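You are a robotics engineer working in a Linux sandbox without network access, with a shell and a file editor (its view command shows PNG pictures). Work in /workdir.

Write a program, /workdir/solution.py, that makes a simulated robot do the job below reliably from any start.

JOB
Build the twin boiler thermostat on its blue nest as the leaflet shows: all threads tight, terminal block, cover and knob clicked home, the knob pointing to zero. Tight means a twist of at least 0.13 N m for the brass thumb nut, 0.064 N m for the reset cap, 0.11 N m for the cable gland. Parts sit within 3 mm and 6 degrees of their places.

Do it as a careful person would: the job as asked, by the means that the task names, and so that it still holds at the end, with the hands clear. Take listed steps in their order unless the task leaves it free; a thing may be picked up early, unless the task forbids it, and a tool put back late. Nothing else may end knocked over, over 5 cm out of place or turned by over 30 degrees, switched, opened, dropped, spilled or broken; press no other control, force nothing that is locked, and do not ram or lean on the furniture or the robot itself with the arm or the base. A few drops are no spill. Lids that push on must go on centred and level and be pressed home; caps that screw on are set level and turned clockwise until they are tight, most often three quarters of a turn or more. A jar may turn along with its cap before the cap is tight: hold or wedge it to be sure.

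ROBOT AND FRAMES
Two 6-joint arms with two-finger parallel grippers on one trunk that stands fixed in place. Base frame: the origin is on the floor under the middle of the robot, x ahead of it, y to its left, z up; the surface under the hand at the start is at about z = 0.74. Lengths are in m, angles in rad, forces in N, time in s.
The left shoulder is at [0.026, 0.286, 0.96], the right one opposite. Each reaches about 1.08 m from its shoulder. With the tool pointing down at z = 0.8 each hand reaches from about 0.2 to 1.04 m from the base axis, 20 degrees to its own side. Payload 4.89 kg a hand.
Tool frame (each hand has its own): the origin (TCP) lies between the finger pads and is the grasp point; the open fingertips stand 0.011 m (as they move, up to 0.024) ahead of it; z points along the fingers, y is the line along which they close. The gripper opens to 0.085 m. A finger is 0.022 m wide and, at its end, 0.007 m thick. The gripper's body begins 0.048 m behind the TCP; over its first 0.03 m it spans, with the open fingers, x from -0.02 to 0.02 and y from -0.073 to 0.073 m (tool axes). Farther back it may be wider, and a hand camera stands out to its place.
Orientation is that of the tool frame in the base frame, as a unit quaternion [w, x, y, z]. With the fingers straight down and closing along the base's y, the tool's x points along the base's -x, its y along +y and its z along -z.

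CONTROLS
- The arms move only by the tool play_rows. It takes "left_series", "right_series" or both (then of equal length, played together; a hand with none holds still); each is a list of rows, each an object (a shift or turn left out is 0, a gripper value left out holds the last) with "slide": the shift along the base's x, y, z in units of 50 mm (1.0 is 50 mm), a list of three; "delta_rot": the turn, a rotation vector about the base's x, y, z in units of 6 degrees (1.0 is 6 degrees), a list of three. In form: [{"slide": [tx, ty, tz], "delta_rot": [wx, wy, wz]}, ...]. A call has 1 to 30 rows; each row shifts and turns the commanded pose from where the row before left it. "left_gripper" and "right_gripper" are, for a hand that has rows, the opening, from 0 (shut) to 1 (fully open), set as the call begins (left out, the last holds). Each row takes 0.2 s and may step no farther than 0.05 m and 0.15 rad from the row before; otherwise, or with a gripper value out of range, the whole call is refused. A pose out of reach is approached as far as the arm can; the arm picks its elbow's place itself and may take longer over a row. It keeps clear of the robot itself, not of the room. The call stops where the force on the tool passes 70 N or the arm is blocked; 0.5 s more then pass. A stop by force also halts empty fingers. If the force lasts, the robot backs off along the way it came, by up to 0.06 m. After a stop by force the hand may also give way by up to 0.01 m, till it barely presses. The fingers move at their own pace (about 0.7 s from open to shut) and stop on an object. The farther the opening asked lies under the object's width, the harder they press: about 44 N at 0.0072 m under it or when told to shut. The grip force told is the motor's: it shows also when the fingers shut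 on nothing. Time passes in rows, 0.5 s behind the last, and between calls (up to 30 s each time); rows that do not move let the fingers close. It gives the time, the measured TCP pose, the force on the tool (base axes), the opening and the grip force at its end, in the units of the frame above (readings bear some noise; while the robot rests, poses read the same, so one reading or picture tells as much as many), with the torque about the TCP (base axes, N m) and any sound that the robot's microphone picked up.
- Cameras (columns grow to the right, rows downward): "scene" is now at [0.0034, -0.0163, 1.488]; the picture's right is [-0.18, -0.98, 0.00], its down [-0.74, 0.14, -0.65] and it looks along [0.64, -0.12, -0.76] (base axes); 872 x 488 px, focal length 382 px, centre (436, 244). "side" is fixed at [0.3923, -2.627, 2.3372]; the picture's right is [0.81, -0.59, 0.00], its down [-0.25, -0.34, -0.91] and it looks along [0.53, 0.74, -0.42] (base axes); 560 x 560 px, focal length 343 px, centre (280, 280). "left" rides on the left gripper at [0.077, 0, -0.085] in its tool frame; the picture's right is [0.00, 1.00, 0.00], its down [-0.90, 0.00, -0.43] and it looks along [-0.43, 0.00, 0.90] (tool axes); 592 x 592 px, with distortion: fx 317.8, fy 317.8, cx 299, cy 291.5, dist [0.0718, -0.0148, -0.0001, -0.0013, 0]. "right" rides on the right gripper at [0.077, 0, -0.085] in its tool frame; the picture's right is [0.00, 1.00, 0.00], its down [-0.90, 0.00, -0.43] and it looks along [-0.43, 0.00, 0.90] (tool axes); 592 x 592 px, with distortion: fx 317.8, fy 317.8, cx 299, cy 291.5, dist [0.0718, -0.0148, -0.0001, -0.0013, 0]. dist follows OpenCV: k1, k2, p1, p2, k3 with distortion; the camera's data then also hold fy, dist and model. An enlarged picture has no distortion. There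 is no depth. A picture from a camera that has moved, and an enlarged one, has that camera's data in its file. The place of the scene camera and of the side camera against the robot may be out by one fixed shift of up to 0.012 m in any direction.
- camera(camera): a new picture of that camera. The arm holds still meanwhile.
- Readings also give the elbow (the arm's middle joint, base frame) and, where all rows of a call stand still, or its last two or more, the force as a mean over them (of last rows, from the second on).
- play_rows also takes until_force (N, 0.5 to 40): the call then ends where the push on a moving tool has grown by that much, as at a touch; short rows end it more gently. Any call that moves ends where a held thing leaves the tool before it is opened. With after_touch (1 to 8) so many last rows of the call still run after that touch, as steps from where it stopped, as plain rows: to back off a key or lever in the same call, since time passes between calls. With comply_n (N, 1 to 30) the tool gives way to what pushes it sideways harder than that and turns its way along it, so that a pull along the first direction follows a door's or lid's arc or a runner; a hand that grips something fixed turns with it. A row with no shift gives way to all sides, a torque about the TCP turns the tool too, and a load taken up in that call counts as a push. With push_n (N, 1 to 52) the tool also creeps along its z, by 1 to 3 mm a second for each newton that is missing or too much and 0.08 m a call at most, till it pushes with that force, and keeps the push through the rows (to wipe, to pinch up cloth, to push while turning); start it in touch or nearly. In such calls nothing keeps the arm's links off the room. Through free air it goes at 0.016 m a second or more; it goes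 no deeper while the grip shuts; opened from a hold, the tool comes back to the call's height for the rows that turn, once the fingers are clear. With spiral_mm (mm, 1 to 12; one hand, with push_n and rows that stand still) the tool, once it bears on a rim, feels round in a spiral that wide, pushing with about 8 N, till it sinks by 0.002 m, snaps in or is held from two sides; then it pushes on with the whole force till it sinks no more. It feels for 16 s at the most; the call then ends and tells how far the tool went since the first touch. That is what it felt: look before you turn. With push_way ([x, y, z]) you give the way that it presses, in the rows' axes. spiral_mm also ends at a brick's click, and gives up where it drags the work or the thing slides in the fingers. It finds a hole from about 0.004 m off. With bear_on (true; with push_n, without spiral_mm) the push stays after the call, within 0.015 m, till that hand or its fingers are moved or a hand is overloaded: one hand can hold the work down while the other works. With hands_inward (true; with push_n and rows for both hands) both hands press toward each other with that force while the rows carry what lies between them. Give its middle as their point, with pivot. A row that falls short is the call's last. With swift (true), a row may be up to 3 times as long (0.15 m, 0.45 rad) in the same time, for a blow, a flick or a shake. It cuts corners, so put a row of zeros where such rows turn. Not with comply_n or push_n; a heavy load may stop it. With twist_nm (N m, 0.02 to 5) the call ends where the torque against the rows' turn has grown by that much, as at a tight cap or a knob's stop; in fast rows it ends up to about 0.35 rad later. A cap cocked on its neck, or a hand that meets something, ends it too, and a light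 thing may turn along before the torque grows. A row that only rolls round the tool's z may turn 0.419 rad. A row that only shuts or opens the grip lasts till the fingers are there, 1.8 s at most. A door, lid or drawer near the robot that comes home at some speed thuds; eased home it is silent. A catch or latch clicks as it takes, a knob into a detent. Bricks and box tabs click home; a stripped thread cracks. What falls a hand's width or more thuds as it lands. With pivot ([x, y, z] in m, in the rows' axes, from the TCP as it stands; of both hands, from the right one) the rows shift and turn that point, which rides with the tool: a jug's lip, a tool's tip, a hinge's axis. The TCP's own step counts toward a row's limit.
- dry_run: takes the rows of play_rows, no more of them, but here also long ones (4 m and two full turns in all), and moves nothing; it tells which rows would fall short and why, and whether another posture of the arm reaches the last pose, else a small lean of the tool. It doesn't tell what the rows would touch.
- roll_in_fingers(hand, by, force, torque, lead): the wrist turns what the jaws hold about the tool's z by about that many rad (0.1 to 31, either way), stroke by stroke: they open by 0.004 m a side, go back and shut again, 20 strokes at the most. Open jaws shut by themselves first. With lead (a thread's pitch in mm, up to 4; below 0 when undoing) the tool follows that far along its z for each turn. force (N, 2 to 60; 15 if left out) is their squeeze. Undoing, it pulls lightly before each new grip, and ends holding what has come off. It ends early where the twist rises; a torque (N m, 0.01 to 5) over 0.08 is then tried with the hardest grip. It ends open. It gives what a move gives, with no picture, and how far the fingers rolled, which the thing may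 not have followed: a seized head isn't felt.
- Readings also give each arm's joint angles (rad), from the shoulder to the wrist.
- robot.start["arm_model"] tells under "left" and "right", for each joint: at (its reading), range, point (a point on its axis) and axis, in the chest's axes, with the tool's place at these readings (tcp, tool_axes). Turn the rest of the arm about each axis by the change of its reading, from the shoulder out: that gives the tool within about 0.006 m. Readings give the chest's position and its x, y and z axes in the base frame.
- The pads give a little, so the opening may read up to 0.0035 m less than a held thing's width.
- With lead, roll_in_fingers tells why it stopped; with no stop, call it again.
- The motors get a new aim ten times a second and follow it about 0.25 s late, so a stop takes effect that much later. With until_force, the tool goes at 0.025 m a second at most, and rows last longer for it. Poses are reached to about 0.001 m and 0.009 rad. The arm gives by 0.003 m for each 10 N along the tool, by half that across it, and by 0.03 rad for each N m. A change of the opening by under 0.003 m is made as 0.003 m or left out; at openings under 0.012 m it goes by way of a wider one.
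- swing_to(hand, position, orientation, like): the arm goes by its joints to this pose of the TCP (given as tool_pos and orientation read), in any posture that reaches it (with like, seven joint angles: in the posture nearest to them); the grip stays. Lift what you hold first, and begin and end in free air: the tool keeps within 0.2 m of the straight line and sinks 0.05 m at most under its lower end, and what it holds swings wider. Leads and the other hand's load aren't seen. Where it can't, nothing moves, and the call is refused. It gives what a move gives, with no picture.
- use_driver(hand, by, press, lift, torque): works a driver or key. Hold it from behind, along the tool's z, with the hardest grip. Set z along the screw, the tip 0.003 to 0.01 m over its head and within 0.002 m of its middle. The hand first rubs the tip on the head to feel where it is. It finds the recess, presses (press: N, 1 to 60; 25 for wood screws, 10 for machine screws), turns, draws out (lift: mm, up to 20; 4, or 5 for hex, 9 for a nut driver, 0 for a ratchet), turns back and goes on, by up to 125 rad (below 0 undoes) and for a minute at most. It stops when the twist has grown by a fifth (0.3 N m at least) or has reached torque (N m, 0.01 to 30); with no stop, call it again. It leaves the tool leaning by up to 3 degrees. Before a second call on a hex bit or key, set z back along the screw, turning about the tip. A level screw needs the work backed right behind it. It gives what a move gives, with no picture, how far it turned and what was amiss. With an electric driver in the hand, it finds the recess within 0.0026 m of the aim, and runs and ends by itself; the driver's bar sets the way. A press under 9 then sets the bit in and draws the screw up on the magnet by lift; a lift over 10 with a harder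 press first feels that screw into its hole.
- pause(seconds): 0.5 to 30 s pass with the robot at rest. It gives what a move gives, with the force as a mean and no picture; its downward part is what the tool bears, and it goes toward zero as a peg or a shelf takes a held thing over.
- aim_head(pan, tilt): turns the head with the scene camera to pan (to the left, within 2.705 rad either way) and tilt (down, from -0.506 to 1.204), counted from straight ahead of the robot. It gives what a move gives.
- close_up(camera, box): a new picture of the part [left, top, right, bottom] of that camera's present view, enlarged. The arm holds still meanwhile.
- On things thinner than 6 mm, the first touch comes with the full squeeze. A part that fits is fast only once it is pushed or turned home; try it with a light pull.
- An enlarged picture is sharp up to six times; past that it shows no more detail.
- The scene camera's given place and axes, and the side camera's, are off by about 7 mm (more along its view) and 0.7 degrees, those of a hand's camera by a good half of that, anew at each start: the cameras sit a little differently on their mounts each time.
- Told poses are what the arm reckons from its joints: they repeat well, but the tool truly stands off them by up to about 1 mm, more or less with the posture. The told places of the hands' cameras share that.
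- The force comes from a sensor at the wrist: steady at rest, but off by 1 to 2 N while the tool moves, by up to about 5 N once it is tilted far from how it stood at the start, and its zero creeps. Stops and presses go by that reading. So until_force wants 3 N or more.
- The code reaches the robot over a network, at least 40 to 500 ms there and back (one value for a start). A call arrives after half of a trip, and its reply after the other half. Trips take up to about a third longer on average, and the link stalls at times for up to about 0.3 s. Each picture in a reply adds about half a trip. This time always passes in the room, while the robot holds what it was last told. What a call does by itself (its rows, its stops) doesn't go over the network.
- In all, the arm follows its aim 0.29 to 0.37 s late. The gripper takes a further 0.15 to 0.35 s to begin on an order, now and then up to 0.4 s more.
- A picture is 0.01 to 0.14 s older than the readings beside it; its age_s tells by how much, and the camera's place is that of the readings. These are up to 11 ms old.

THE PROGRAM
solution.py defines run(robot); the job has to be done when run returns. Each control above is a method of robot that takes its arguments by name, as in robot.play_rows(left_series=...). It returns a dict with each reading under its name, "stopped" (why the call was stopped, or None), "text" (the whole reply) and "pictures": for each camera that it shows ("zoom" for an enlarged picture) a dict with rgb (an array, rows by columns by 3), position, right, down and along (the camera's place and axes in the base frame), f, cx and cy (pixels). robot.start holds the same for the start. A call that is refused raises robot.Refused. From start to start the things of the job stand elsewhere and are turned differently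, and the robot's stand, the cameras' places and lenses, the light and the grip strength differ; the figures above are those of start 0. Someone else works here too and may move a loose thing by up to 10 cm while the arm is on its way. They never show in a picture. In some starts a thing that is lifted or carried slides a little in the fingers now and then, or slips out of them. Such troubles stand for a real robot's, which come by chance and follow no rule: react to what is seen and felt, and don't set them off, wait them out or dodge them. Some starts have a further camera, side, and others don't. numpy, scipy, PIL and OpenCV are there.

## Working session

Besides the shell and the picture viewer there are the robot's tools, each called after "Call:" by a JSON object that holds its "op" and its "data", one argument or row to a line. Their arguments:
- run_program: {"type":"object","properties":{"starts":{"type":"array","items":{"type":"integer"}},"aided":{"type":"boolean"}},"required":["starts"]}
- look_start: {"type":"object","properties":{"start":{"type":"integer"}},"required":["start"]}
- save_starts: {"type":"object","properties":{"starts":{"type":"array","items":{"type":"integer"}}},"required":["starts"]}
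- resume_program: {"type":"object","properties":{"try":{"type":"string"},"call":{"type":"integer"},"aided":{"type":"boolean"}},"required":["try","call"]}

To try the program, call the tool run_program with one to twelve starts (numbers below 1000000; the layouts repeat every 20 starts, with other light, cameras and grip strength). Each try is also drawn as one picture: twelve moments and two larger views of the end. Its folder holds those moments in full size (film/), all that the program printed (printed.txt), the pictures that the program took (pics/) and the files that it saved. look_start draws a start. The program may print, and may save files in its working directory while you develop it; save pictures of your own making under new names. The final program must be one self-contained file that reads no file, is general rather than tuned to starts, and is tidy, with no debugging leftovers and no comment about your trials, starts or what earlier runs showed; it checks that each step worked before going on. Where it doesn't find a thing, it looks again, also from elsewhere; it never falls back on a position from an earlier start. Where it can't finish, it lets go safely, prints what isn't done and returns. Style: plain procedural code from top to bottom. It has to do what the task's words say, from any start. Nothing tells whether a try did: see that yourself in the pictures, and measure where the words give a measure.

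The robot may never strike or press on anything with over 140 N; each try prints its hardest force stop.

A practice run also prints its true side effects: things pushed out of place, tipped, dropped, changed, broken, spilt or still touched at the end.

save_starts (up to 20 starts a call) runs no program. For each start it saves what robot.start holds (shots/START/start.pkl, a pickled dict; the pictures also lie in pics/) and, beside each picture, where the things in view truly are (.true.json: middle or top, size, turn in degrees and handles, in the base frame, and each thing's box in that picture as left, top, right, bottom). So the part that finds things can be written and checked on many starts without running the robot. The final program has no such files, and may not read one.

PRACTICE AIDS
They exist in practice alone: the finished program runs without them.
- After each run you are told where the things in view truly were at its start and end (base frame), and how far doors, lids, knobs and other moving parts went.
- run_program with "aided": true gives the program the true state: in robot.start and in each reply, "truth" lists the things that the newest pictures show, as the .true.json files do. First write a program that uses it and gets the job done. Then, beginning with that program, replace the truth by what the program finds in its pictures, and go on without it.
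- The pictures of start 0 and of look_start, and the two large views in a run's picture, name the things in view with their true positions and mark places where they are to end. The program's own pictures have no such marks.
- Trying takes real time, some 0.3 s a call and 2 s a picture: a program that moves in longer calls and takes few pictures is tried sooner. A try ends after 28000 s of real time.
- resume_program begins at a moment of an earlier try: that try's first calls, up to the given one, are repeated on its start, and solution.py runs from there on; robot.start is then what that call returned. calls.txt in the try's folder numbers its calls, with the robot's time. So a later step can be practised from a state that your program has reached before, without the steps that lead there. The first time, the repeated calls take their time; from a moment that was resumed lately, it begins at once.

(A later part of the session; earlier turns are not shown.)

```bash
cd /workdir; cat src/60_plan.py
```

```text
# ---------------------------------------------------------------- choosing grasps and places to put things down

FIELD_LOW, FIELD_STEP, FIELD_SIZE = np.array([-76.0, 0.0, -170.0]), np.array([1.0, 0.5, 1.0]), np.array([194, 184, 208])
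ROOMY = 10.0


def padded_boxes(gap, closed):
    """The gripper's boxes, with a safety margin around all but the fingers."""
    boxes = gripper_boxes(gap, closed)
    boxes[2:] += [-2, 2, -2, 2, -2, 2]
    return boxes


@lru_cache(maxsize=3)
def gripper_field(gap, closed):
    """Distances, in tenths of a millimetre, from all that the gripper sweeps as it comes in along its z and closes."""
    grid = [low + step * np.arange(size) for low, step, size in zip(FIELD_LOW, FIELD_STEP, FIELD_SIZE)]
    field = np.full(FIELD_SIZE, 10 * ROOMY, np.int8)
    for x0, x1, y0, y1, _, z1 in padded_boxes(gap, closed):
        x, y, z = (np.clip(10 * np.maximum(low - values, values - high), -50, 10 * ROOMY).astype(np.int8)
                   for values, low, high in zip(grid, (x0, y0, -1000), (x1, y1, z1)))
        np.minimum(field, np.maximum(np.maximum(x[:, None, None], y[:, None]), z), out=field)
    return field


def room_for_gripper(tools, gap, closed, points):
    """For each tool pose, how far (mm) the gripper stays from these points on its way in."""
    field, room = gripper_field(gap, closed), np.full(len(tools), ROOMY)
    if not len(points):
        return room
    scale, points = (1 / (MM * FIELD_STEP)), np.column_stack([points, np.ones(len(points))]).T.astype(np.float32)
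    for first in range(0, len(tools), 20):
        local = (np.linalg.inv(tools[first:first + 20])[:, :3] * scale[:, None]).astype(np.float32) @ points
        np.abs(local[:, 1], out=local[:, 1])
        x, y, z = (np.clip(local[:, i] + np.float32(0.5 - FIELD_LOW[i] / FIELD_STEP[i]), 0, FIELD_SIZE[i] - 1).astype(np.int32)
                   for i in range(3))
        room[first:first + 20] = field.take((x * FIELD_SIZE[1] + y) * FIELD_SIZE[2] + z).min(axis=1) / 10
    return room


def room_over_table(tools, gap, closed):
    """For each tool pose, how far (mm) the gripper stays above the bench."""
    boxes, up = padded_boxes(gap, closed), tools[:, 2, None, :3]
    lowest = np.minimum(up[..., 0] * boxes[:, 0], up[..., 0] * boxes[:, 1]) - np.abs(up[..., 1]) * boxes[:, 3] + up[..., 2] * boxes[:, 5]
    return (tools[:, 2, 3] - cell.table) / MM + lowest.min(axis=1)


def points_near(things, place, reach):
    """Surface points of these things within reach of a place, thinned out with the distance."""
    points = np.concatenate([np.zeros((0, 3))] + [apply(pose, model.cloud) for model, pose in things])
    distance = np.linalg.norm(points - place, axis=1)
    points, size = points[distance < reach], np.where(distance < 0.06, 1.5 * MM, 5 * MM)[distance < reach]
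    points, size = points[np.argsort(-points[:, 2])], size[np.argsort(-points[:, 2])]
    cells = (points / size[:, None] + 2000).astype(np.int64) @ [1, 2 ** 14, 2 ** 28]
    return points[np.unique(cells, return_index=True)[1]]


def pinch_grasps(kind, spot):
    """Tool poses that take a part by one of its pinches, in the part's frame: (pose, cost, lean away from the part's z)."""
    found = []
    for tilt, roll, aim in product(np.radians([-7, 7, *range(-180, 180, 15)]), (0,) if kind.round else (0, np.pi), spot.aims):
        rot = turn([0, tilt, 0]) @ DOWN @ turn([0, 0, roll])
        middle = np.array([aim, 0, spot.patch[:, 2].mean()])
        local = (spot.patch - middle) @ rot
        square = abs(np.sin(2 * tilt)) < 0.01
        depths = (3.5, 4.5, 5.5, 6.5, 8, 10, 13, 17, 22, 28) if square else (3.7, 4.5, 6.5, 9, 13, 18, 26)
        for side in (0,) if square or spot.width > 50 else (0, -6, 6):
            under = local[np.abs(local[:, 0] - side) < 10.1]
            for depth in (12, 20) if spot.width > 50 else depths:
                tip = under[:, 2].min() + depth
                pressed = under[under[:, 2] < tip - 0.4]
                if tip < under[:, 2].max() + 8:
                    pose = spot.place @ frame(rot, (middle + rot @ [side, 0, tip - fingertip(spot.width)]) * MM)
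                    lever = np.linalg.norm(apply(spot.place, (middle + rot @ pressed.mean(axis=0)) * MM)[:2]) / MM
                    hold = 8 / min(depth, 20) + 5 / np.clip(np.linalg.norm(np.ptp(pressed, axis=0)), 1, 20)
                    lean = np.pi if spot.makeshift else angle(pose[:3, 2], -UP)
                    found.append((pose, hold + lever / 25 + abs(side) / 15 + 4 * spot.makeshift, lean))
    return found


def grasps_of(kind):
    """All grasps of a kind of part in which the gripper touches it with the pads alone."""
    if kind.grasps is None:
        rows = []
        for spot in kind.pinches:
            grasps = pinch_grasps(kind, spot)
            room = room_for_gripper(np.array([g[0] for g in grasps]), spot.width + 6, spot.width + 3, kind.model.cloud)
            rows += [(*grasp, spot.width) for grasp, free in zip(grasps, room) if free >= 0.9]
        kind.grasps = SimpleNamespace(**dict(zip(('poses', 'costs', 'leans', 'widths'), map(np.array, zip(*rows)))))
    return kind.grasps


def levelled(kind, pose):
    """The same pose, with a round part rolled so that its y lies level, or along the nest's if it stands upright."""
    if not kind.round:
        return pose
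    axis = pose[:3, 2]
    y = unit(np.cross(UP, axis)) if abs(axis[2]) < 0.99 else unit(np.cross(axis, cell.nest[:3, 0]))
    return frame(np.column_stack([np.cross(y, axis), y, axis]), pose[:3, 3])


def stop_at(pose, base=None, seat=False, drop=0.0, fall=np.eye(4), slack=0.0, play=6.0):
    """A place for a part. base: the fixture that it is to go into or onto there. drop, fall: how far it may sink, and how it
    tips over, when let go. slack: for the place where it lies now, how deep it may seem to reach into its neighbours.
    play: by how much (mm) the fingers open wider than the part there."""
    return SimpleNamespace(pose=pose, base=base, seat=seat, drop=drop, fall=fall, slack=slack, play=play, costs=None)


def base_things(name):
    """A fixture and the parts that are built onto it."""
    built = [(part.kind.model, part.pose) for part in cell.parts if part.seated and name == 'nest']
    return [cell.fixtures[name], *built] if name else []


def on_nest(part, height=0.0):
    """Whether a loose part lies on the nest or close up to it, reaching higher than height."""
    points = apply(inverse(cell.nest) @ part.pose, part.kind.model.cloud)
    return np.any((np.abs(points[:, 0]) < 0.112) & (np.abs(points[:, 1]) < 0.046) & (points[:, 2] > height))


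def base_of(part):
    """The name of the fixture that a loose part sits in or on, or None."""
    for name, place in part.kind.holders:
        if apart(part.kind, part.pose, cell.fixtures[name][1] @ place) < 8 * MM:
            return name
    return 'nest' if on_nest(part, ON_NEST[2, 3]) else None


def tools_at(kind, grasps, stop):
    """The tool's poses at a stop, for each grasp and each turn of the part."""
    return (levelled(kind, stop.pose) @ kind.turns)[None] @ grasps.poses[:, None]


def rate_stop(kind, grasps, stop, things, maps):
    """Note at a stop, for each hand, grasp and turn of the part, what it costs to be there."""
    poses = tools_at(kind, grasps, stop)
    stop.costs = np.full((2, *poses.shape[:2]), np.inf, np.float32)
    points = points_near(things, apply(stop.pose, kind.model.middle), 0.19 + kind.model.radius)
    most_lean = np.pi if not stop.seat else 0.01 if kind.name in THREADS or kind.name in CLICKS else 0.27
    lift = frame(np.zeros((3, 3)), max(0.09, (kind.model.high[2] + 0.05) * bool(stop.base)) * UP) - frame(np.zeros((3, 3)))
    for width in np.unique(grasps.widths):
        wanted = (grasps.widths == width) & (grasps.leans <= most_lean)
        i, j = np.nonzero(wanted[:, None] & (poses[..., 2, 2] < -0.45))
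        room = room_over_table(poses[i, j], width + stop.play, width + 3)
        i, j, room = i[room > 1], j[room > 1], room[room > 1]
        tools, costs = poses[i, j], []
        for hand in SIDE:
            joints, able, balls = posture(hand, tools)
            able &= posture(hand, tools + lift)[1] & posture(hand, tools @ at(z=-85))[1]
            able &= np.all(balls[..., 2] > maps[1][grid_index(balls)] + ARM_RADIUS + 0.01, axis=1)
            strain = 0.06 * joints[:, 5] ** 2 + 0.3 / np.maximum(joints[:, 2], 0.1) + 2 * np.maximum(joints[:, 2] - 2.3, 0)
            costs.append(np.where(able, strain + 3 * (1 + tools[:, 2, 2]) + 0.1 * (hand != cell.working), np.inf))
        sight = tools[:, None, :3] @ np.linspace([0.008, 0, 0.005, 1], [0.055, 0, -0.065, 1], 8)[:, :, None]
        blind = np.any(sight[..., 2, 0] < maps[0][grid_index(sight[..., 0])], axis=1) & (stop.slack > 0)
        tried = np.isfinite(costs).any(axis=0)
        room[tried] = np.minimum(room[tried], room_for_gripper(tools[tried], width + stop.play, width + 3, points))
        stop.costs[:, i, j] = np.array(costs) + 3 * blind + np.where(room >= stop.play / 5 - 0.2, 1.5 / np.clip(room, 0.3, 7), np.inf)
    inland = apply(inverse(cell.nest) @ stop.pose, kind.model.middle)[1] - BENCH_FRONT
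    hazard = 0.5 + 4 * angle(stop.fall[:3, 2], UP) + stop.drop / MM + 15 * max(0.22 - inland, 0) * (not stop.slack)
    stop.costs += 8 * stop.seat * grasps.leans[:, None] + hazard * (not stop.base)


def cuts_through(model, points, way, length, graze):
    """Whether a model that goes along way passes through one of these points, farther inside its outline than graze."""
    across = aligning(UP, way).T[:2] * graze
    for shift in (*across, *-across):
        points = points[hidden(model, points + shift, -10 * way)]
    return not hidden(model, points - length * way, -10 * way).all()


def part_passes(model, pose, way, things, margin, length=0.12):
    """Whether a part can go from this pose along way without coming nearer to these things than margin.
    A margin below zero counts from how deep it seems to reach into them already."""
    points = points_near(things, apply(pose, model.middle) + length / 2 * way, model.radius + length / 2 + 0.01)
    points, way = apply(inverse(pose), points), way @ pose[:3, :3]
    if margin < 0:
        gaps = clearance(model, points, 0.01)
        margin = min(margin, gaps.min(initial=0) + margin / 2)
        if cuts_through(model, points[gaps > MM - margin], way, length, -margin):
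            return False
    moved = np.concatenate([points - way * k for k in np.arange(0.003, length, 0.006)])
    return clearance(model, moved, max(margin, 0) + MM).min(initial=1) > margin


def way_out(kind, stop, tool_pose, width, others):
    """A direction in which the gripper can take the part away from a stop (or, turned about, bring it there), or None."""
    back, points = -tool_pose[:3, 2], points_near(others, tool_pose[:3, 3], 0.25)
    flat = unit(back * [1, 1, 0])
    around = [thing for thing in others if not any(thing[1] is pose for _, pose in base_things(stop.base))]
    for way in [UP] + ([back, unit(flat + UP), unit(flat + 0.3 * UP)] if stop.slack and back[2] < 0.98 else []):
        swept = np.array([shifted(tool_pose, way * k) for k in np.arange(0.004, 0.12, 0.006)])
        if room_for_gripper(swept, width + stop.play, width + 3, points).min() > stop.play / 6 - 0.5 \
                and part_passes(kind.model, stop.pose, way, around, -stop.slack if stop.slack else 1.5 * MM):
            return way
    return None


def free_spots(things):
    """Places on the bench that lie far from everything, in the order of their room; then two that both hands reach."""
    x, y = np.meshgrid(np.arange(-0.46, 0.461, 0.01), np.arange(-0.13, 0.221, 0.01))
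    places = apply(cell.nest, np.column_stack([x.ravel(), y.ravel(), 0 * x.ravel()]))
    heights = skylines(things, 0)[0]
    room = cv2.distanceTransform(np.uint8(heights < cell.table + MM), cv2.DIST_L2, 5)[grid_index(places)] * GRID
    room, spots = np.minimum(room, y.ravel() - BENCH_FRONT) - 0.05 * np.abs(x.ravel()), []
    farther = np.max([np.linalg.norm((places - arm_base(hand))[:, :2], axis=1) for hand in SIDE], axis=0)
    for count, merit in ((6, room.copy()), (2, room - np.maximum(farther - 0.82, 0))):
        for _ in range(count):
            spots.append(places[merit.argmax()])
            merit[np.linalg.norm(places - spots[-1], axis=1) < 0.13] = -1
    return spots


def on_bench(model, rot, spot):
    """The pose of a model that is turned by rot and touches the bench with its middle over spot."""
    return frame(rot, spot - (rot @ model.middle) * [1, 1, 0] - (model.corners @ rot[2]).min() * UP)


def bench_stops(kind, things, spots, side, up=None, drop=0.0):
    """Stops at these spots at which a part lies with this side up, or from which it tips onto that side if up is given."""
    stops, up = [], side if up is None else up
    for spot in spots:
        points = points_near(things, spot, kind.model.radius + 0.03)
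        for yaw in [0] if kind.round and abs(up[2]) == 1 else np.arange(0, 2 * np.pi, np.pi / 4):
            rot = cell.nest[:3, :3] @ turn(UP * yaw) @ aligning(side, UP)
            rest, pose = on_bench(kind.model, rot, spot), on_bench(kind.model, rot @ aligning(up, side), spot)
            pivot = kind.model.corners[(kind.model.corners @ up).argmin()]
            pose = shifted(pose, (apply(rest, pivot) - apply(pose, pivot)) * [1, 1, 0])
            if not len(points) or clearance(kind.model, apply(inverse(rest), points), 0.012).min() > 0.01:
                stops.append(stop_at(shifted(pose, drop * UP), drop=drop, fall=rest @ inverse(pose)))
    return stops


def holder_stops(kind, things):
    """Stops at the kind's empty holders."""
    stops = [stop_at(shifted(cell.fixtures[name][1] @ place, 2.5 * MM * UP), name, drop=2.5 * MM) for name, place in kind.holders]
    return [stop for stop in stops if overlap(kind.model, stop.pose, [t for t in things if t is not cell.fixtures[stop.base]]) < 0.5 * MM]


def upward(kind, direction):
    """A direction in a part's frame, turned about a round part's z to lie toward its x."""
    return np.array([np.hypot(*direction[:2]), 0, direction[2]]) if kind.round else direction


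def nearest_side(kind, pose):
    """Of the directions that can point up when a part lies on the bench, the one that is nearest to up in this pose."""
    return upward(kind, kind.sides[(kind.sides @ pose[2, :3]).argmax()])


def sides_for(kind, pose):
    """The sides that a part can be put down on: its stands, and the side that it lies nearest to."""
    nearest = nearest_side(kind, pose)
    return [*kind.stands, *[nearest] * int((kind.stands @ nearest).max() < 0.97)]


def resting_stops(kind, pose, things, spots):
    """Stops at the kind's empty holders and at these spots of the bench."""
    return holder_stops(kind, things) + [stop for side in sides_for(kind, pose) for stop in bench_stops(kind, things, spots, side)]


def tipping_stops(kind, pose, things, spots, side):
    """Stops from which a part, leaning toward how it lies now, tips onto this side when let go."""
    axis = np.cross(side, upward(kind, pose[2, :3]) + np.array([1e-3, 0, 0]))
    ups = np.array([turn(unit(axis) * tilt) @ side for tilt in np.arange(0, np.pi / 2, 0.02)])
    heights = ((kind.model.skin.mean(axis=0) - kind.model.corners) @ ups.T).max(axis=0)
    brink = np.argmax(np.append(np.diff(heights[3:]), -1) < 0) + 3
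    return [stop for share, drop in ((0, 0), (0.4, 0), (0.75, 0), (0.75, 3 * MM))
            for stop in bench_stops(kind, things, spots[:3], side, ups[int(share * brink)], drop)]


def cheapest_chain(kind, stops, goals):
    """The cheapest chain of moves from the first stop to one of the goals: [(from, to, hand, grasp)], and its cost."""
    best = np.array([stop.costs.min(axis=2) for stop in stops], np.float32).reshape(len(stops), -1)
    costs = np.tile(grasps_of(kind).costs, 2).astype(np.float32) + 4
    totals, chains, open_ones = np.where(np.arange(len(stops)) == 0, 0, np.inf), {0: []}, np.ones(len(stops), bool)
    while np.isfinite(totals[open_ones]).any():
        here = np.where(open_ones, totals, np.inf).argmin()
        if any(stops[here] is goal for goal in goals):
            return chains[here], totals[here]
        open_ones[here] = False
        moves = best + (best[here] + costs)
        for there in np.flatnonzero(totals[here] + moves.min(axis=1) < totals):
            totals[there] = totals[here] + moves[there].min()
            chains[there] = chains[here] + [(stops[here], stops[there], *divmod(moves[there].argmin(), len(costs) // 2))]
    return None, np.inf


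def checked_move(kind, chain, things, maps):
    """The first move of a chain if every move's ways in and out are free; what is not free is struck off."""
    moves, grasps = [], grasps_of(kind)
    for source, target, hand, grasp in chain:
        ends, width = [], grasps.widths[grasp]
        for stop in (source, target):
            tools = tools_at(kind, grasps, stop)
            pose = tools[grasp, stop.costs[hand, grasp].argmin()]
            way = way_out(kind, stop, pose, width, things)
            if way is None or clear_pose(list(SIDE)[hand], pose, -pose[:3, 2] if stop is source else UP, width + 6, 0.06, maps) is None:
                alike = (tools[..., :3, 2] @ pose[:3, 2] > 0.995) & (tools[..., :3, 0] @ pose[:3, 0] > 0.96)
                stop.costs[slice(None) if way is None else hand, alike] = np.inf
                return None
            ends.append((pose, way))
        (take, way), (leave, _) = ends
        moves.append(SimpleNamespace(hand=list(SIDE)[hand], width=width, gap=width + source.play, take=take, way=way,
                                     wanted=leave @ inverse(take) @ source.pose, target=target))
    return moves[0]


def plan_move(part, choices, things):
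    """The next move that takes a part toward one of its goals, by way of other stops where need be; or None.
    choices gives lists of goals, the best first."""
    kind, grasps, maps, flight = part.kind, grasps_of(part.kind), skylines(things, 0.005), flight_maps()
    source, between = stop_at(part.pose, base_of(part), slack=1.2 * MM * (1 + part.stuck), play=3.0 if part.stuck else 6.0), []
    rate_stop(kind, grasps, source, things, maps)
    for hand, pose in part.shunned:
        alike = np.abs(np.einsum('gtij,ij->gtj', tools_at(kind, grasps, source)[..., :3, :3], pose[:3, :3])).min(axis=2) > 0.93
        source.costs += 4 * alike * np.where(np.array(list(SIDE)) == hand, 1, 0.5)[:, None, None]
    for goals in choices if np.isfinite(source.costs).any() else ():
        for direct in (True, False) if goals else ():
            between = between or ([] if direct else resting_stops(kind, part.pose, things, free_spots(things)))
            stops = [source, *goals, *between]
            for stop in stops:
                if stop.costs is None:
                    rate_stop(kind, grasps, stop, things, maps)
            for _ in range(60):
                chain, cost = cheapest_chain(kind, stops, goals)
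                if chain is None or direct and cost > 16:
                    break
                move = checked_move(kind, chain, things, flight)
                if move:
                    return move
    return None


def ways_to_seat(part, seat, things):
    """Goals for a part: its seat; failing that, to be tipped onto a side that is no farther from upright, or to lie free."""
    yield [stop_at(seat, 'nest', True)]
    now = upward(part.kind, part.pose[2, :3])
    for side in sorted(sides_for(part.kind, part.pose), key=lambda up: -up[2]):
        if angle(side, now) > 0.15 and (side[2] > now[2] - 0.3 or part.stuck) or on_nest(part):
            yield tipping_stops(part.kind, part.pose, things, free_spots(things), side)


def ways_aside(part, place, things):
    """Goals for a part that is in the way: a holder; failing that, the bench away from place."""
    spots = [spot for spot in free_spots(things) if np.linalg.norm((spot - place)[:2]) > 0.14]
    yield [stop for stop in holder_stops(part.kind, things) if np.linalg.norm((stop.pose[:3, 3] - place)[:2]) > 0.14]
    for side in sides_for(part.kind, part.pose):
        yield bench_stops(part.kind, things, spots, side)
        yield tipping_stops(part.kind, part.pose, things, spots, side)


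def pushing_tools(part):
    """Poses of the shut fingers, at a few heights, in which they would stand inside a part."""
    own = apply(part.pose, part.kind.model.cloud[::3])
    tools = np.array([frame(turn(UP * heading) @ turn([0, tilt, 0]) @ turn([lean, 0, 0]) @ DOWN, own.mean(axis=0))
                      for heading in np.arange(0, 2 * np.pi, np.pi / 8)
                      for tilt, lean in np.radians([(0, 0), (-20, 0), (20, 0), (-40, 0), (40, 0), (-55, 0), (55, 0), (0, 20), (0, -20)])])
    tools[:, :2, 3] -= fingertip(0) * MM * tools[:, :2, 2]
    tools[:, 2, 3] -= room_over_table(tools, 0, 0) * MM
    heights = np.maximum(np.quantile(own[:, 2], [0.15, 0.45, 0.75]) - cell.table, 2 * MM)
    tools = np.concatenate([tools + (frame(pos=height * UP) - np.eye(4)) for height in np.unique(heights)])
    return tools[room_for_gripper(tools, 0, 0, own) < -1.5], own


def plan_push(part, things):
    """A stroke of the shut fingers that pushes a part out of a place where it can't be gripped; or None."""
    (tools, own), model, maps, plans = pushing_tools(part), part.kind.model, skylines(things, 0.005), []
    points = points_near(things, own.mean(axis=0), 0.3)
    tall = cKDTree(np.concatenate([points[points[:, 2] > own[:, 2].mean()], [own[0] + UP]]))
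    for heading in np.arange(0, 2 * np.pi, np.pi / 8):
        way = turn(UP * heading)[:, 0]
        starts, step = tools.copy(), frame(pos=0.002 * way) - np.eye(4)
        for _ in range(int(model.radius / 0.002) + 30):
            starts[room_for_gripper(starts, 0, 0, own) < 1] -= step
        for count in range(0, 25, 3):
            starts = starts[room_for_gripper(starts + count * step, 0, 0, points) >= 0.5]
            shift = 0.002 * count * way
            if not len(starts) or count and not part_passes(model, part.pose, way, things, -1.2 * MM, 0.002 * count + MM):
                break
            for hand in SIDE if count > 3 else ():
                _, able, balls = posture(hand, starts)
                able &= posture(hand, starts + count * step)[1] & posture(hand, (starts + count * step) @ at(z=-100))[1]
                able &= np.all(balls[..., 2] > maps[1][grid_index(balls)] + ARM_RADIUS + 0.02, axis=1)
                gain = min(tall.query(own.mean(axis=0) + shift)[0], 0.08) / 0.02 + (shift @ part.pushed) / 0.05 ** 2 + count / 50
                plans += [(gain - start[2, 2] - 20 * start[2, 3], hand, start, shift) for start in starts[able]]
    flight = flight_maps()
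    for _, hand, start, shift in sorted(plans, key=lambda plan: -plan[0])[:300]:
        entry = clear_pose(hand, start, -start[:3, 2], 0, 0.03, flight)
        if entry is not None:
            return SimpleNamespace(hand=hand, entry=entry, start=start, shift=shift)
    return None


def plan_for_held(part, things):
    """A move that puts the held part down, as it now sits between the fingers, in a holder or on the bench; or None."""
    grasps = SimpleNamespace(poses=inverse(part.in_hand)[None], widths=np.array([part.width]), leans=np.zeros(1))
    stops = resting_stops(part.kind, tool(part.hand) @ part.in_hand, things, free_spots(things))
    maps, hand = skylines(things, 0.005), list(SIDE).index(part.hand)
    for stop in stops:
        rate_stop(part.kind, grasps, stop, things, maps)
    stop = min(stops, key=lambda other: other.costs[hand].min(), default=None)
    if stop is None or np.isinf(stop.costs[hand].min()):
        return None
    return SimpleNamespace(wanted=tools_at(part.kind, grasps, stop)[0, stop.costs[hand, 0].argmin()] @ part.in_hand, target=stop)
```

```bash
cd /workdir; grep -n "gland" runs/028_start101/notes.txt | cut -c1-220 | head -40; echo; grep -n "pin" runs/028_start100/notes.txt | cut -c1-220 | head -30
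```

```text
113:  [810 t1812 r2417] NO PLAN gland [197.  28.  12.] up[ 1.   -0.01 -0.02] 1s
115:      search gland 1s None
116:      search gland 1s None
117:      stock: gland was [197.  28.  12.] up[ 1.   -0.01 -0.02] now False
121:    [816 t1861 r2465] LOOK FOR gland [197.  28.  12.] up[ 1.   -0.01 -0.02] 
122:      search gland 0s None
123:      search gland anyhow 0s None
124:      search gland 2s e0.36 c0.24 [ 429. -201.   11.] up[ 0.8  -0.09  0.6 ]
125:      search gland anyhow 6s e0.38 c0.28 [ 353. -197.   16.] up[0.79 0.09 0.6 ]
126:      search gland 3s None
127:      search gland anyhow 12s None
128:      search gland 1s None
129:      search gland anyhow 4s None
130:      search gland 1s None
131:      search gland anyhow 7s None
132:      search gland 1s None
133:      search gland anyhow 3s None
134:      search gland 1s None
135:      search gland anyhow 5s None
151:  [1008 t2397 r3061] gland [ 429. -201.   11.] up[ 0.8  -0.09  0.6 ] right w23 z15.4 8>45 way1.0 to gland ring 15s
152:    [1010 t2419 r3073] TAKE FAILED gland lost
153:    [1010 t2419 r3073] LOOK FOR gland [ 429. -201.   11.] up[ 0.8  -0.09  0.6 ] 
154:      search gland 1s None
155:      search gland anyhow 5s None
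156:      search gland 2s None
157:      search gland anyhow 5s None
158:      search gland 3s None
159:      search gland anyhow 11s None
160:      search gland 1s None
161:      search gland anyhow 4s None
162:      search gland 2s None
163:      search gland anyhow 5s e0.40 c0.25 [-635.  191.   14.] up[0.67 0.15 0.72]
164:      search gland 1s None
165:      search gland anyhow 4s None
166:      search gland 1s None
167:      search gland anyhow 5s None
169:  [1107 t2696 r3321] gland [-635.  191.   14.] up[0.67 0.15 0.72] left w23 z11.3 44>0 way1.0 to SEAT 0s
170:    [1110 t2713 r3331] TAKE FAILED gland lost
171:    [1110 t2713 r3331] LOOK FOR gland [-635.  191.   14.] up[0.67 0.15 0.72] 
172:      search gland 1s None

68:  [364 t774 r1031] pin [-351.  -28.   10.] up[0. 0. 1.] left w12 z15.3 0>0 way1.0 to SEAT 3s
69:      insert pin True h[-0.26] off[ 0.17 -0.7 ] calls1
70:  [386 t807 r1060] pin [-321.  139.   10.] up[ 0.01 -0.01  1.  ] left w12 z15.3 1>0 way1.0 to SEAT 1s
71:    [396 t823 r1072] PRACTICE DROP pin [-309.  134.   86.] up[ 0. -0.  1.]
73:    [398 t826 r1074] PUT FAILED pin held
74:    [398 t826 r1074] SET ASIDE pin gap0.0
75:    [401 t830 r1077] LOOK FOR pin [-310.  134.   86.] up[ 0. -0.  1.] tumbled
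76:      search pin 0s None
77:      search pin anyhow 3s None
78:      search pin 1s None
79:      search pin anyhow 4s None
80:      search pin 2s e0.34 c0.25 [ 52. 252.  18.] up[-0.07  0.1   0.99]
81:      search pin anyhow 6s None
82:      search pin 0s None
83:      search pin anyhow 0s None
84:      search pin 0s None
85:      search pin anyhow 3s None
86:      search pin 0s None
87:      search pin anyhow 1s None
89:      search pin 0s None
90:      search pin anyhow 0s None
92:  [492 t1052 r1364] pin [ 52. 252.  18.] up[-0.07  0.1   0.99] right w12 z13.6 8>7 way1.0 to pin cups 7s
93:    [501 t1075 r1388] TAKE FAILED pin lost
94:    [501 t1075 r1388] LOOK FOR pin [ 52. 251.  18.] up[-0.02  0.08  1.  ] tumbled
95:      search pin 0s None
96:      search pin anyhow 2s None
97:      search pin 0s None
98:      search pin anyhow 2s None
99:      search pin 2s None
100:      search pin anyhow 7s None
```

```bash
cd /workdir; cat src/80_job.py; cat src/65_look.py
```

```text
# ---------------------------------------------------------------- checking what is built


def assembly(built):
    """The parts that are built together, as one part with the frame of the chassis."""
    names, back = [part.kind.name for part in built], inverse(cell.nest @ ON_NEST)
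    model = shape(2, *[stack(apply(back @ part.pose, piece.rings) / MM, piece.colour, piece.solid)
                       for part in built for piece in part.kind.model.pieces])
    if 'cover' in names:
        spot = pinch(58, -80, 80, 4, 75, (0, -12))
    elif 'nut' in names:
        spot = pinch(31.2, -52, 28, 54.2, 62.5, [-12])
    else:
        spot = pinch(58, -40, 20, -3, 4, (0, -12))
    return new_part(kind_of('assembly', model, 1, ('steel', 30, (0, 0, 2)), [spot]))


def shifted_on_nest(whole, seat, views, others):
    """Measure where the assembly is. Tells whether it has left its seat, and how well the pictures bear out that it is there."""
    model = whole.kind.model
    guess = best_shift(model, [seat @ at(yaw=yaw) for yaw in np.arange(-0.39, 0.4, 0.03)], views, 0.03, 0.003)
    (_, in_place), (whole.pose, score) = (fit_pose(model, pose, views, reach, [0.7 * reach] * 3 + [10 * reach] * 3, others)
                                          for pose, reach in ((seat, 1.4 * MM), (guess, 6 * MM)))
    return score > max(in_place + 0.1, 0.35) and apart(whole.kind, whole.pose, seat) > 4 * MM, in_place


def put_back(whole, seat):
    """Lift the assembly back onto the pegs of the nest."""
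    parts, cell.parts, whole.slides = cell.parts, [whole, *[part for part in cell.parts if not part.seated]], 3
    plan = plan_move(whole, [[stop_at(seat, 'nest', True)]], obstacles(whole))
    if plan and plan.target.seat and take(whole, plan):
        put(whole, plan)
    if cell.held:
        goal = seat @ inverse(whole.in_hand)
        if travel(whole.hand, shifted(goal, 0.03 * UP)):
            feel_to(whole.hand, goal)
        let_go(whole)
    cell.parts, whole.seated = parts, False


def check_build():
    """Look whether what is built is still in place. Put it back if it was moved as a whole, and note parts that came off."""
    built, seat, cell.disturbed = [part for part in cell.parts if part.seated], cell.nest @ ON_NEST, False
    whole, others = assembly(built), obstacles(*built)
    for _ in range(5):
        views = pictures_around(seat[:3, 3], 0.11)
        moved, in_place = shifted_on_nest(whole, seat, views, others)
        if not moved:
            break
        put_back(whole, seat)
    else:
        cell.doubts.append('the assembly was not seen back on the pegs of the nest')
    for part in built if in_place > 0.3 and not moved else ():
        near = [view for view in views if in_sight(part, view)]
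        if part.kind.name in LAID_ON and len(near) > 1 and fitted(part, part.pose, near, 1.4 * MM)[0] < 0.3:
            part.seated, part.tumbled = False, True
            lose(part)


def check_due():
    """Whether something may have knocked against what is built, and nothing that has fallen can now be hiding it."""
    return cell.disturbed and any(part.seated for part in cell.parts) \
        and not any(part.tumbled if part.pose is None else on_nest(part) for part in cell.parts if not part.seated)


# ---------------------------------------------------------------- the job


def move_away(part, place):
    things = obstacles(part)
    return plan_move(part, ways_aside(part, place, things), things)


def next_move(parts, seat):
    """The part to move next, and how: first what lies on the nest, then one of these parts, else what hems them in."""
    for other in loose_parts():
        plan = not any(other is part for part in parts[:1]) and on_nest(other) and move_away(other, cell.nest[:3, 3])
        if plan:
            return other, plan
    for part in parts:
        plan = plan_move(part, ways_to_seat(part, seat, obstacles(part)), obstacles(part))
        if plan:
            return part, plan
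    points = apply(parts[0].pose, parts[0].kind.model.cloud[::5])
    others = [other for other in loose_parts() if other is not parts[0]]
    gaps = [clearance(other.kind.model, apply(inverse(other.pose), points), 0.07).min() for other in others]
    for i in np.argsort(gaps)[:np.sum(np.array(gaps) < 0.07)]:
        plan = move_away(others[i], points.mean(axis=0))
        if plan:
            return others[i], plan
    return None, None


def advance(kind, seat):
    """Make one move toward having a part of this kind in that seat; if there is none, look again. Tells whether there was one."""
    wanted = [part for part in cell.parts if part.kind is kind and not part.seated]
    parts = sorted([part for part in wanted if part.pose is not None], key=lambda part: (base_of(part) is None, -part.touched))
    for part in parts if kind.name not in THREADS and kind.name not in CLICKS else ():
        if apart(kind, part.pose, seat) < 2 * MM:
            part.pose, part.seated = seat, True
            return True
    part, plan = next_move(parts, seat) if parts else (None, None)
    if plan is None:
        if parts:
            if parts[0].stuck:
                push_clear(parts[0])
            parts[0].stuck = min(parts[0].stuck + 1, 2)
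            lose(parts[0])
        look_for((parts or wanted)[0])
        return False
    cell.disturbed |= on_nest(part)
    if not (take(part, plan) and put(part, plan)):
        cell.disturbed |= np.linalg.norm((tool(plan.hand) - cell.nest)[:2, 3]) < 0.2
    if cell.held is not None:
        set_aside(cell.held)
    return True


def follow_leaflet():
    """Work through the steps in their order, until all are done or one has taken too many attempts."""
    effort = np.zeros(len(STEPS) + 1)
    while effort.max() < 36:
        for part in cell.parts:
            if part.pose is None and part.last is not None:
                look_for(part)
        steps = open_steps()
        if check_due():
            check_build()
        elif steps:
            effort[len(steps)] += 1 if advance(*steps[0]) else 4
        else:
            break


def run(robot):
    cell.robot, cell.reading = robot, dict(robot.start)
    try:
        if survey_bench():
            follow_leaflet()
    except robot.Refused as refusal:
        print('The robot refused a call:', refusal)
        if cell.held is not None:
            set_aside(cell.held)
    travel(cell.working, park_pose(cell.working))
    if not cell.parts:
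        print('Nothing is done: the nest was not found.')
    elif open_steps():
        print('Not done:', ', '.join(kind.name for kind, _ in open_steps()))
    elif not cell.doubts:
        print('The thermostat is built.')
    for doubt in cell.doubts:
        print('Not sure to be done:', doubt)


# ---------------------------------------------------------------- keeping track of the parts

OUTLOOKS = {0: [(x, 20) for x in (-400, -150, 100, 350)], 90: [(x, -40) for x in (330, 0, -350)],
            180: [(x, 20) for x in (-400, -150, 100, 350)]}
OUTSKIRTS = np.array([(side * x, y) for side in (-1, 1) for x, y in ((0.42, 0.33), (0.46, -0.03))])


def new_part(kind):
    """last: where it was, while its pose is unknown. shunned: grasps that failed. touched: when it was last handled."""
    return SimpleNamespace(kind=kind, pose=None, last=None, seated=False, tumbled=False, shunned=[], pushed=np.zeros(3),
                           misses=0, stuck=0, slides=0, jams=0, presses=0, touched=0.0)


def loose_parts():
    return [part for part in cell.parts if part.pose is not None and not part.seated]


def open_steps():
    """The steps of the leaflet that are still to do: the kind of part and its seat."""
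    steps = [(KINDS[name], cell.nest @ ON_NEST @ place) for name, place in STEPS]
    return [(kind, seat) for kind, seat in steps
            if not any(part.seated and part.kind is kind and apart(kind, part.pose, seat) < 5 * MM for part in cell.parts)]


def lose(part):
    """Give up on where a part was thought to be."""
    part.last, part.pose = part.pose, None
    part.misses += 1


def refit(kind, pose, views, reach, spread, others=()):
    """As fit_pose, but a round part keeps its roll."""
    new, score = fit_pose(kind.model, pose, views, reach, spread, others)
    return (frame(aligning(pose[:3, 2], new[:3, 2]) @ pose[:3, :3], new[:3, 3]) if kind.round else new), score


def settled(kind, pose, others):
    """The pose set exactly on one of the part's sides if it lies that way on the bench, and whether that is a flat face."""
    model, now = kind.model, pose[2, :3]
    side = nearest_side(kind, pose)
    up = np.append(side[0] * unit(now[:2]), side[2]) if kind.round else side
    leeway = min(0.1, 1.2 * MM / model.radius) * (1 + 1.5 * (gap_to(model, pose, others) > 2 * MM))
    if apply(pose, model.corners)[:, 2].min() > cell.table + 1.8 * MM or angle(up, now) > leeway:
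        return pose, False
    middle = apply(pose, model.middle)
    pose = on_bench(model, pose[:3, :3] @ aligning(up, now), np.append(middle[:2], cell.table))
    return pose, np.abs(side[2] if kind.round else side).max() > 0.9999


def fitted(part, pose, views, reach):
    """How well the pictures bear out that a part lies about like this, and its pose as refined on them."""
    kind, others = part.kind, obstacles(part)
    pose, flat = settled(kind, pose, others)
    height, tilt = 0.0001 if flat or base_of(part) else 0.001, 0.002 if flat else 0.04
    pose, score = refit(kind, pose, views, reach, [0.003, 0.003, height, tilt, tilt, 0.08], others)
    likely = (score > 0.6 or colour_score(kind, pose, views, others) > 0.15) and not known_already(kind, pose, others)
    return score * likely, pose


def nudged(part, views):
    """The pose that suits the pictures best, of those that a part has after it was pushed or has rolled a little."""
    model, middle = part.kind.model, frame(pos=apply(part.pose, part.kind.model.middle))
    step, views = np.clip(model.radius / 12, MM, 2 * MM), [unexplained(view, obstacles(part)) for view in views]
    poses = [middle @ at(yaw=k * 1.5 * step / model.radius) @ inverse(middle) @ part.pose for k in range(-10, 11)]
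    return ranked(model, poses, views, step, square_of_shifts(0.02, step))[0]


def best_alike(kind, pose, views, others):
    """Of the poses in which a part has this same outline, the one whose details the pictures bear out best."""
    poses = [flipped(kind, pose, np.radians(flip)) for flip in ALIKE.get(kind.name, ())]
    poses = sorted(poses, key=lambda other: -evidence(kind.model, other, views, others))[:3]
    poses = [refit(kind, other, views, 1.4 * MM, [0.002, 0.002, 0.0003, 0.01, 0.01, 0.03], others)[0] for other in poses]
    return max([pose, *poses], key=lambda other: evidence(kind.model, other, views, others) + 6 * (other is pose))


def relocate(part, views, reach, least, roam=False):
    """Fit a part to new pictures where it was last seen; with roam, also flipped or a little way off. Tells whether it is there."""
    kind, (best, pose) = part.kind, fitted(part, part.pose, views, reach)
    flips = [*kind.flips[1:] * (not kind.round), *[UPSIDE_DOWN] * (part.tumbled and kind.name not in (*REVERSIBLE, *ALIKE))]
    guesses = [flipped(kind, part.pose, flip) for flip in flips if flip.any()] if roam else []
    for guess in guesses + ([nudged(part, views)] if roam and best < 0.62 else []):
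        score, other = fitted(part, guess, views, reach)
        if score - 0.07 > best:
            best, pose = score - 0.07, other
    other = best_alike(kind, pose, views, obstacles(part)) if roam and best > 0.25 else pose
    if other is not pose:
        best, pose = fitted(part, other, views, 1.4 * MM)
    if best > least:
        part.pose = pose
    return best > least


def in_sight(part, view):
    """Whether a fair share of a part shows in this picture, past the things around it."""
    shown, whole = (len(sampled_skin(view, part.kind.model, part.pose, others)[0]) for others in (obstacles(part), []))
    return shown > 0.3 * whole


def outlook(hand, target, distance, heading, slant=32):
    """A viewpoint onto target, with the heading against the nest's x; angles in degrees."""
    heading = np.arctan2(cell.nest[1, 0], cell.nest[0, 0]) + np.radians(heading)
    return good_viewpoint(hand, target, distance, heading, np.radians(slant))


def nearest_hands(place):
    return sorted(SIDE, key=lambda hand: np.linalg.norm(place - arm_base(hand)) - 0.15 * (hand == cell.working))


def bench_pictures():
    """Pictures of the whole bench from three directions, new ones each time, and closer ones of the nest."""
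    views, swing, cell.looks = [], (0, 35, -35, 18, -18)[cell.looks % 5], cell.looks + 1
    for hand, (heading, places) in product(SIDE, OUTLOOKS.items()):
        for x, y in places:
            poses = {other: outlook(other, (cell.nest @ at(x + swing, y))[:3, 3], 0.385, heading + swing) for other in SIDE}
            able = [other for other in list(SIDE)[::1 if x < 0 else -1] if poses[other] is not None]
            if able[:1] == [hand] and travel(hand, poses[hand], FULL_GAP):
                views += [hand_picture(hand, column, 206, 158) for column in (158, 434)]
        for model, place in (cell.fixtures['nest'], cell.fixtures['rack']):
            pose = outlook(hand, apply(place, model.middle), 0.27, heading + swing, 35)
            if pose is not None and travel(hand, pose, FULL_GAP):
                views.append(picture_of(hand, apply(place, model.corners), 0.015))
                break
    return views


def pictures_around(place, radius):
    """Pictures of a part of the bench from three or four directions, new ones each time."""
    views, headings, cell.looks = [], [37 * cell.looks + turned for turned in (0, 90, 180, 270)], cell.looks + 1
    for hand in nearest_hands(place):
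        poses = {heading: outlook(hand, place, 0.19 + 0.9 * radius, heading, 32 + 12 * (heading // 90 % 2))
                 for heading in headings if len(views) < 3}
        poses = [(posture(hand, pose[None])[0][0, 5], heading, pose) for heading, pose in poses.items() if pose is not None]
        for _, heading, pose in sorted(poses, key=lambda entry: entry[0]):
            if travel(hand, pose, FULL_GAP):
                views.append(picture_of(hand, [place], 1.1 * radius))
                headings.remove(heading)
    return views


def take_stock(views, low, high, wanted=None):
    """Check the loose parts that these pictures show well, and search a part of the bench for the missing ones."""
    for part in loose_parts():
        model, others = part.kind.model, obstacles(part)
        near = [view for view in views_of(model, part.pose, views)
                if len(sampled_skin(view, model, part.pose, others)[0]) > 0.2 * min(len(model.skin), 1000)]
        if len(near) > 1 and not relocate(part, near, 3 * MM, 0.33):
            lose(part)
    for part in 2 * cell.parts:
        if part.pose is None and part is not wanted:
            fit = search(part.kind, views, low, high, obstacles())
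            if fit:
                part.pose, part.last = fit.pose, None


def likely_poses(part):
    """Where a lost part may well be: in one of its holders, in the seat that is next, or where it was last."""
    return [cell.fixtures[holder][1] @ place for holder, place in part.kind.holders] \
        + [seat for kind, seat in open_steps()[:1] if kind is part.kind] + [part.last] * (part.last is not None)


def look_closer(part, views):
    """Make sure of the pose of a part that was found again, with pictures of its own if it lies on other things."""
    kind, others = part.kind, obstacles(part)
    if apply(part.pose, kind.model.corners)[:, 2].min() > cell.table + 0.02:
        views = pictures_around(apply(part.pose, kind.model.middle), max(kind.model.radius, 0.05))
        fit = judged(kind, part.pose, views, others, 5 * MM)
        part.pose = fit.pose if fit.score and fit.edges > 0.33 else part.pose
    part.pose = settled(kind, best_alike(kind, part.pose, views_of(kind.model, part.pose, views, 4), others), others)[0]


def look_for(part):
    """Look again for a part, however it lies: around where it was last, then over the whole bench, then at its far ends."""
    kind, fits = part.kind, []
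    last = [apply(inverse(cell.nest) @ part.last, kind.model.middle)[:2]] if part.last is not None and part.misses < 4 else []
    for index, (middle, radius) in enumerate([*product(last, (0.13, 0.24)), (None, None), *product(OUTSKIRTS, [0.23])]):
        doubt = 0.04 * min(index, 2)
        if radius:
            views = pictures_around(apply(cell.nest, [*middle, 0.07 if np.all(np.abs(middle) < (0.14, 0.08)) else 0.02]), radius)
            low, high = np.maximum(middle - radius, WHOLE_BENCH[0]), np.minimum(middle + radius, WHOLE_BENCH[1])
        else:
            views, (low, high) = bench_pictures(), WHOLE_BENCH
        take_stock(views, low, high, part)
        for pose in likely_poses(part):
            fit = len(views_of(kind.model, pose, views)) > 1 and judged(kind, pose, views, obstacles(), 4 * MM, np.inf)
            fits += [(fit.score - doubt, fit, views)] if fit and fit.score and fit.edges > 0.42 else []
        for anyhow in (False, True):
            if not any(fit.edges > 0.62 for _, fit, _ in fits) or part.tumbled:
                fit = search(kind, views, low, high, obstacles(), anyhow)
                fits += [(fit.score - doubt - (0.05 if part.tumbled else 0.12) * anyhow, fit, views)] if fit else []
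        if any(fit.edges > 0.47 or fit.score > 0.75 for _, fit, _ in fits):
            break
    part.last = None
    if fits:
        _, fit, views = max(fits, key=lambda entry: entry[0])
        part.pose = fit.pose
        look_closer(part, views)


def sight_nest():
    """Find the nest roughly with the head's camera, then with a hand's. Gives the head's picture, or None."""
    for pan in (None, 0, 0.5, -0.5):
        if pan is not None:
            travel('left', park_pose('left'))
            order('aim_head', pan=pan, tilt=0.85)
            order('camera', camera='scene')
        scene = make_view(cell.reading['pictures']['scene'], 'scene')
        nest = find_nest(scene)
        if nest is None:
            continue
        set_nest(nest)
        for hand, heading in product(nearest_hands(nest[:3, 3]), (90, 45, 135)):
            pose = outlook(hand, nest[:3, 3], 0.45, heading)
            seen = find_nest(hand_picture(hand, 296, 200, 200)) if pose is not None and travel(hand, pose, FULL_GAP) else None
            if seen is not None and angle(seen[:3, 0], nest[:3, 0]) < 0.3 and np.linalg.norm((seen - nest)[:3, 3]) < 0.08:
                set_nest(seen)
                return scene
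    return None


def survey_bench():
    """Find the nest, calibrate the hands' cameras on it, and find the leaflet and the parts. Tells whether that worked."""
    scene, views = sight_nest(), []
    if scene is None:
        return False
    for _ in range(3):
        views += bench_pictures()
        nests, bends, scores = zip(*[calibrate(hand, [view for view in views if view.camera == hand]) for hand in SIDE])
        if min(scores) > 0.35:
            break
    else:
        return False
    mean = (nests[0] + nests[1]) / 2
    set_nest(frame(turn(UP * np.arctan2(mean[1, 0], mean[0, 0])), (*mean[:2, 3], cell.table)))
    for hand, seen, bend in zip(SIDE, nests, bends):
        cell.bend[hand], cell.offset[hand] = bend, cell.nest[:3, 3] - seen[:3, 3]
        cell.drift[hand] = cell.drift[hand] + cell.offset[hand]
        own = [view for view in views if view.camera == hand]
        for view in own:
            view.told = shifted(view.told, cell.offset[hand])
        balance(hand, own)
    cell.walls = [(LEAFLET, find_leaflet([*views, scene])), (BACK_PANEL, cell.nest)]
    cell.parts = [new_part(kind) for kind in KINDS.values() for name, _ in STEPS if name == kind.name]
    take_stock(views, *WHOLE_BENCH)
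    return True
```

```bash
cd /workdir; grep -n "PRACTICE\|FAILED\|NO PLAN\|CHECK\|stock" runs/028_start101/notes.txt | cut -c1-200 | head -50; sed -n 100,121p runs/028_start101/notes.txt | cut -c1-200
```

```text
8:    [99 t227 r455] CHECK moved False in place 0.60 d[-0.01  0.03 -0.11] r[-0.06 -0.1  -0.24] 3 views 1s
13:    [152 t342 r570] PRACTICE DROP sensor [-24.  11. 166.] up[ 0.01 -0.    1.  ]
15:    [154 t345 r573] PUT FAILED sensor held
21:    [172 t398 r625] CHECK moved False in place 0.65 d[-0.03 -0.15  0.  ] r[-0.09 -0.08 -0.17] 4 views 3s
30:    [266 t589 r837] PRACTICE DROP pin [-38.   9. 153.] up[-0. -0.  1.]
32:    [268 t592 r840] PUT FAILED pin held
39:    [296 t661 r899] PRACTICE DROP pin [-37.   2. 162.] up[0.01 0.   1.  ]
41:    [298 t665 r902] PUT FAILED pin held
47:    [324 t738 r967] CHECK moved False in place 0.66 d[-0.45 -0.11  0.32] r[-0.04 -0.25 -0.  ] 4 views 2s
49:    [331 t756 r978] TAKE FAILED pin lost
65:    [471 t1036 r1255] PRACTICE DROP spring [ 78. -23. 157.] up[ 0. -0.  1.]
67:    [473 t1040 r1258] PUT FAILED spring held
73:    [491 t1088 r1304] CHECK moved False in place 0.50 d[-0.42  0.22  0.18] r[-0.21  0.22  0.  ] 3 views 1s
90:    [698 t1516 r1923] PRACTICE DROP nut [  52. -159.   55.] up[-0.01 -0.    1.  ]
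91:    [700 t1519 r1926] TAKE FAILED nut held
97:    [717 t1568 r1974] CHECK moved False in place 0.55 d[-0.17 -0.34  0.58] r[ 0.11  0.22 -0.09] 3 views 3s
104:    [800 t1784 r2352] PRACTICE DROP cover [328. 149. 164.] up[-0.68  0.51 -0.53]
106:    [802 t1789 r2356] PUT FAILED cover held
112:  [810 t1812 r2416] NO PLAN cover [234.  55.  38.] up[ 0.06 -0.01 -1.  ] 32s
113:  [810 t1812 r2417] NO PLAN gland [197.  28.  12.] up[ 1.   -0.01 -0.02] 1s
117:      stock: gland was [197.  28.  12.] up[ 1.   -0.01 -0.02] now False
140:    [960 t2267 r2887] PRACTICE DROP cover [  0.  -7. 217.] up[-0.  0.  1.]
142:    [962 t2272 r2890] PUT FAILED cover held
150:    [1008 t2397 r3045] CHECK moved False in place 0.54 d[ 0.48 -0.03 -0.26] r[ 0.12 -0.16 -0.06] 3 views 4s
152:    [1010 t2419 r3073] TAKE FAILED gland lost
170:    [1110 t2713 r3331] TAKE FAILED gland lost
188:    [1202 t2983 r3570] TAKE FAILED gland lost
      insert nut True h[4.27] off[ 0.4  -0.11] calls1
      tighten nut 0.210 calls4
      screw nut True turned 6.01
  [790 t1751 r2324] cover [375. 207.  29.] up[ 0.  1. -0.] right w71 z35.6 45>45 way1.0 to [300. 120.  88.] up[-1.  0.  0.] 11s
    [800 t1784 r2352] PRACTICE DROP cover [328. 149. 164.] up[-0.68  0.51 -0.53]
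      travel failed right bring 3 calls t: 1789.0 left_tool_pos: [0.4202, 0.6204, 1.0996] left_orientation: [0.002, -0.002, 1.0, -0.002] left_ft_force: [-0.6, 0.6, 0.1] left_mean force: [-0.73, 0.76, 
    [802 t1789 r2356] PUT FAILED cover held
    [802 t1789 r2356] SET ASIDE cover gap0.0
    [805 t1795 r2361] LOOK FOR cover [328. 149. 164.] up[-0.68  0.51 -0.53] tumbled
      search cover 2s e0.67 c0.92 [234.  55.  38.] up[ 0.05 -0.01 -1.  ]
      search cover anyhow 5s e0.67 c0.92 [234.  55.  38.] up[ 0.05 -0.01 -1.  ]
    [810 t1812 r2384] -> [234.  55.  38.] up[ 0.06 -0.01 -1.  ]
  [810 t1812 r2416] NO PLAN cover [234.  55.  38.] up[ 0.06 -0.01 -1.  ] 32s
  [810 t1812 r2417] NO PLAN gland [197.  28.  12.] up[ 1.   -0.01 -0.02] 1s
    [810 t1812 r2417] LOOK FOR cover [234.  55.  38.] up[ 0.06 -0.01 -1.  ] tumbled
      search gland 1s None
      search gland 1s None
      stock: gland was [197.  28.  12.] up[ 1.   -0.01 -0.02] now False
      search cover 3s e0.64 c0.82 [234.  55.  38.] up[ 0.05 -0.01 -1.  ]
      search cover anyhow 8s e0.64 c0.82 [234.  55.  38.] up[ 0.05 -0.01 -1.  ]
    [816 t1861 r2465] -> [234.  55.  38.] up[ 0.06 -0.01 -1.  ]
    [816 t1861 r2465] LOOK FOR gland [197.  28.  12.] up[ 1.   -0.01 -0.02] 
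```

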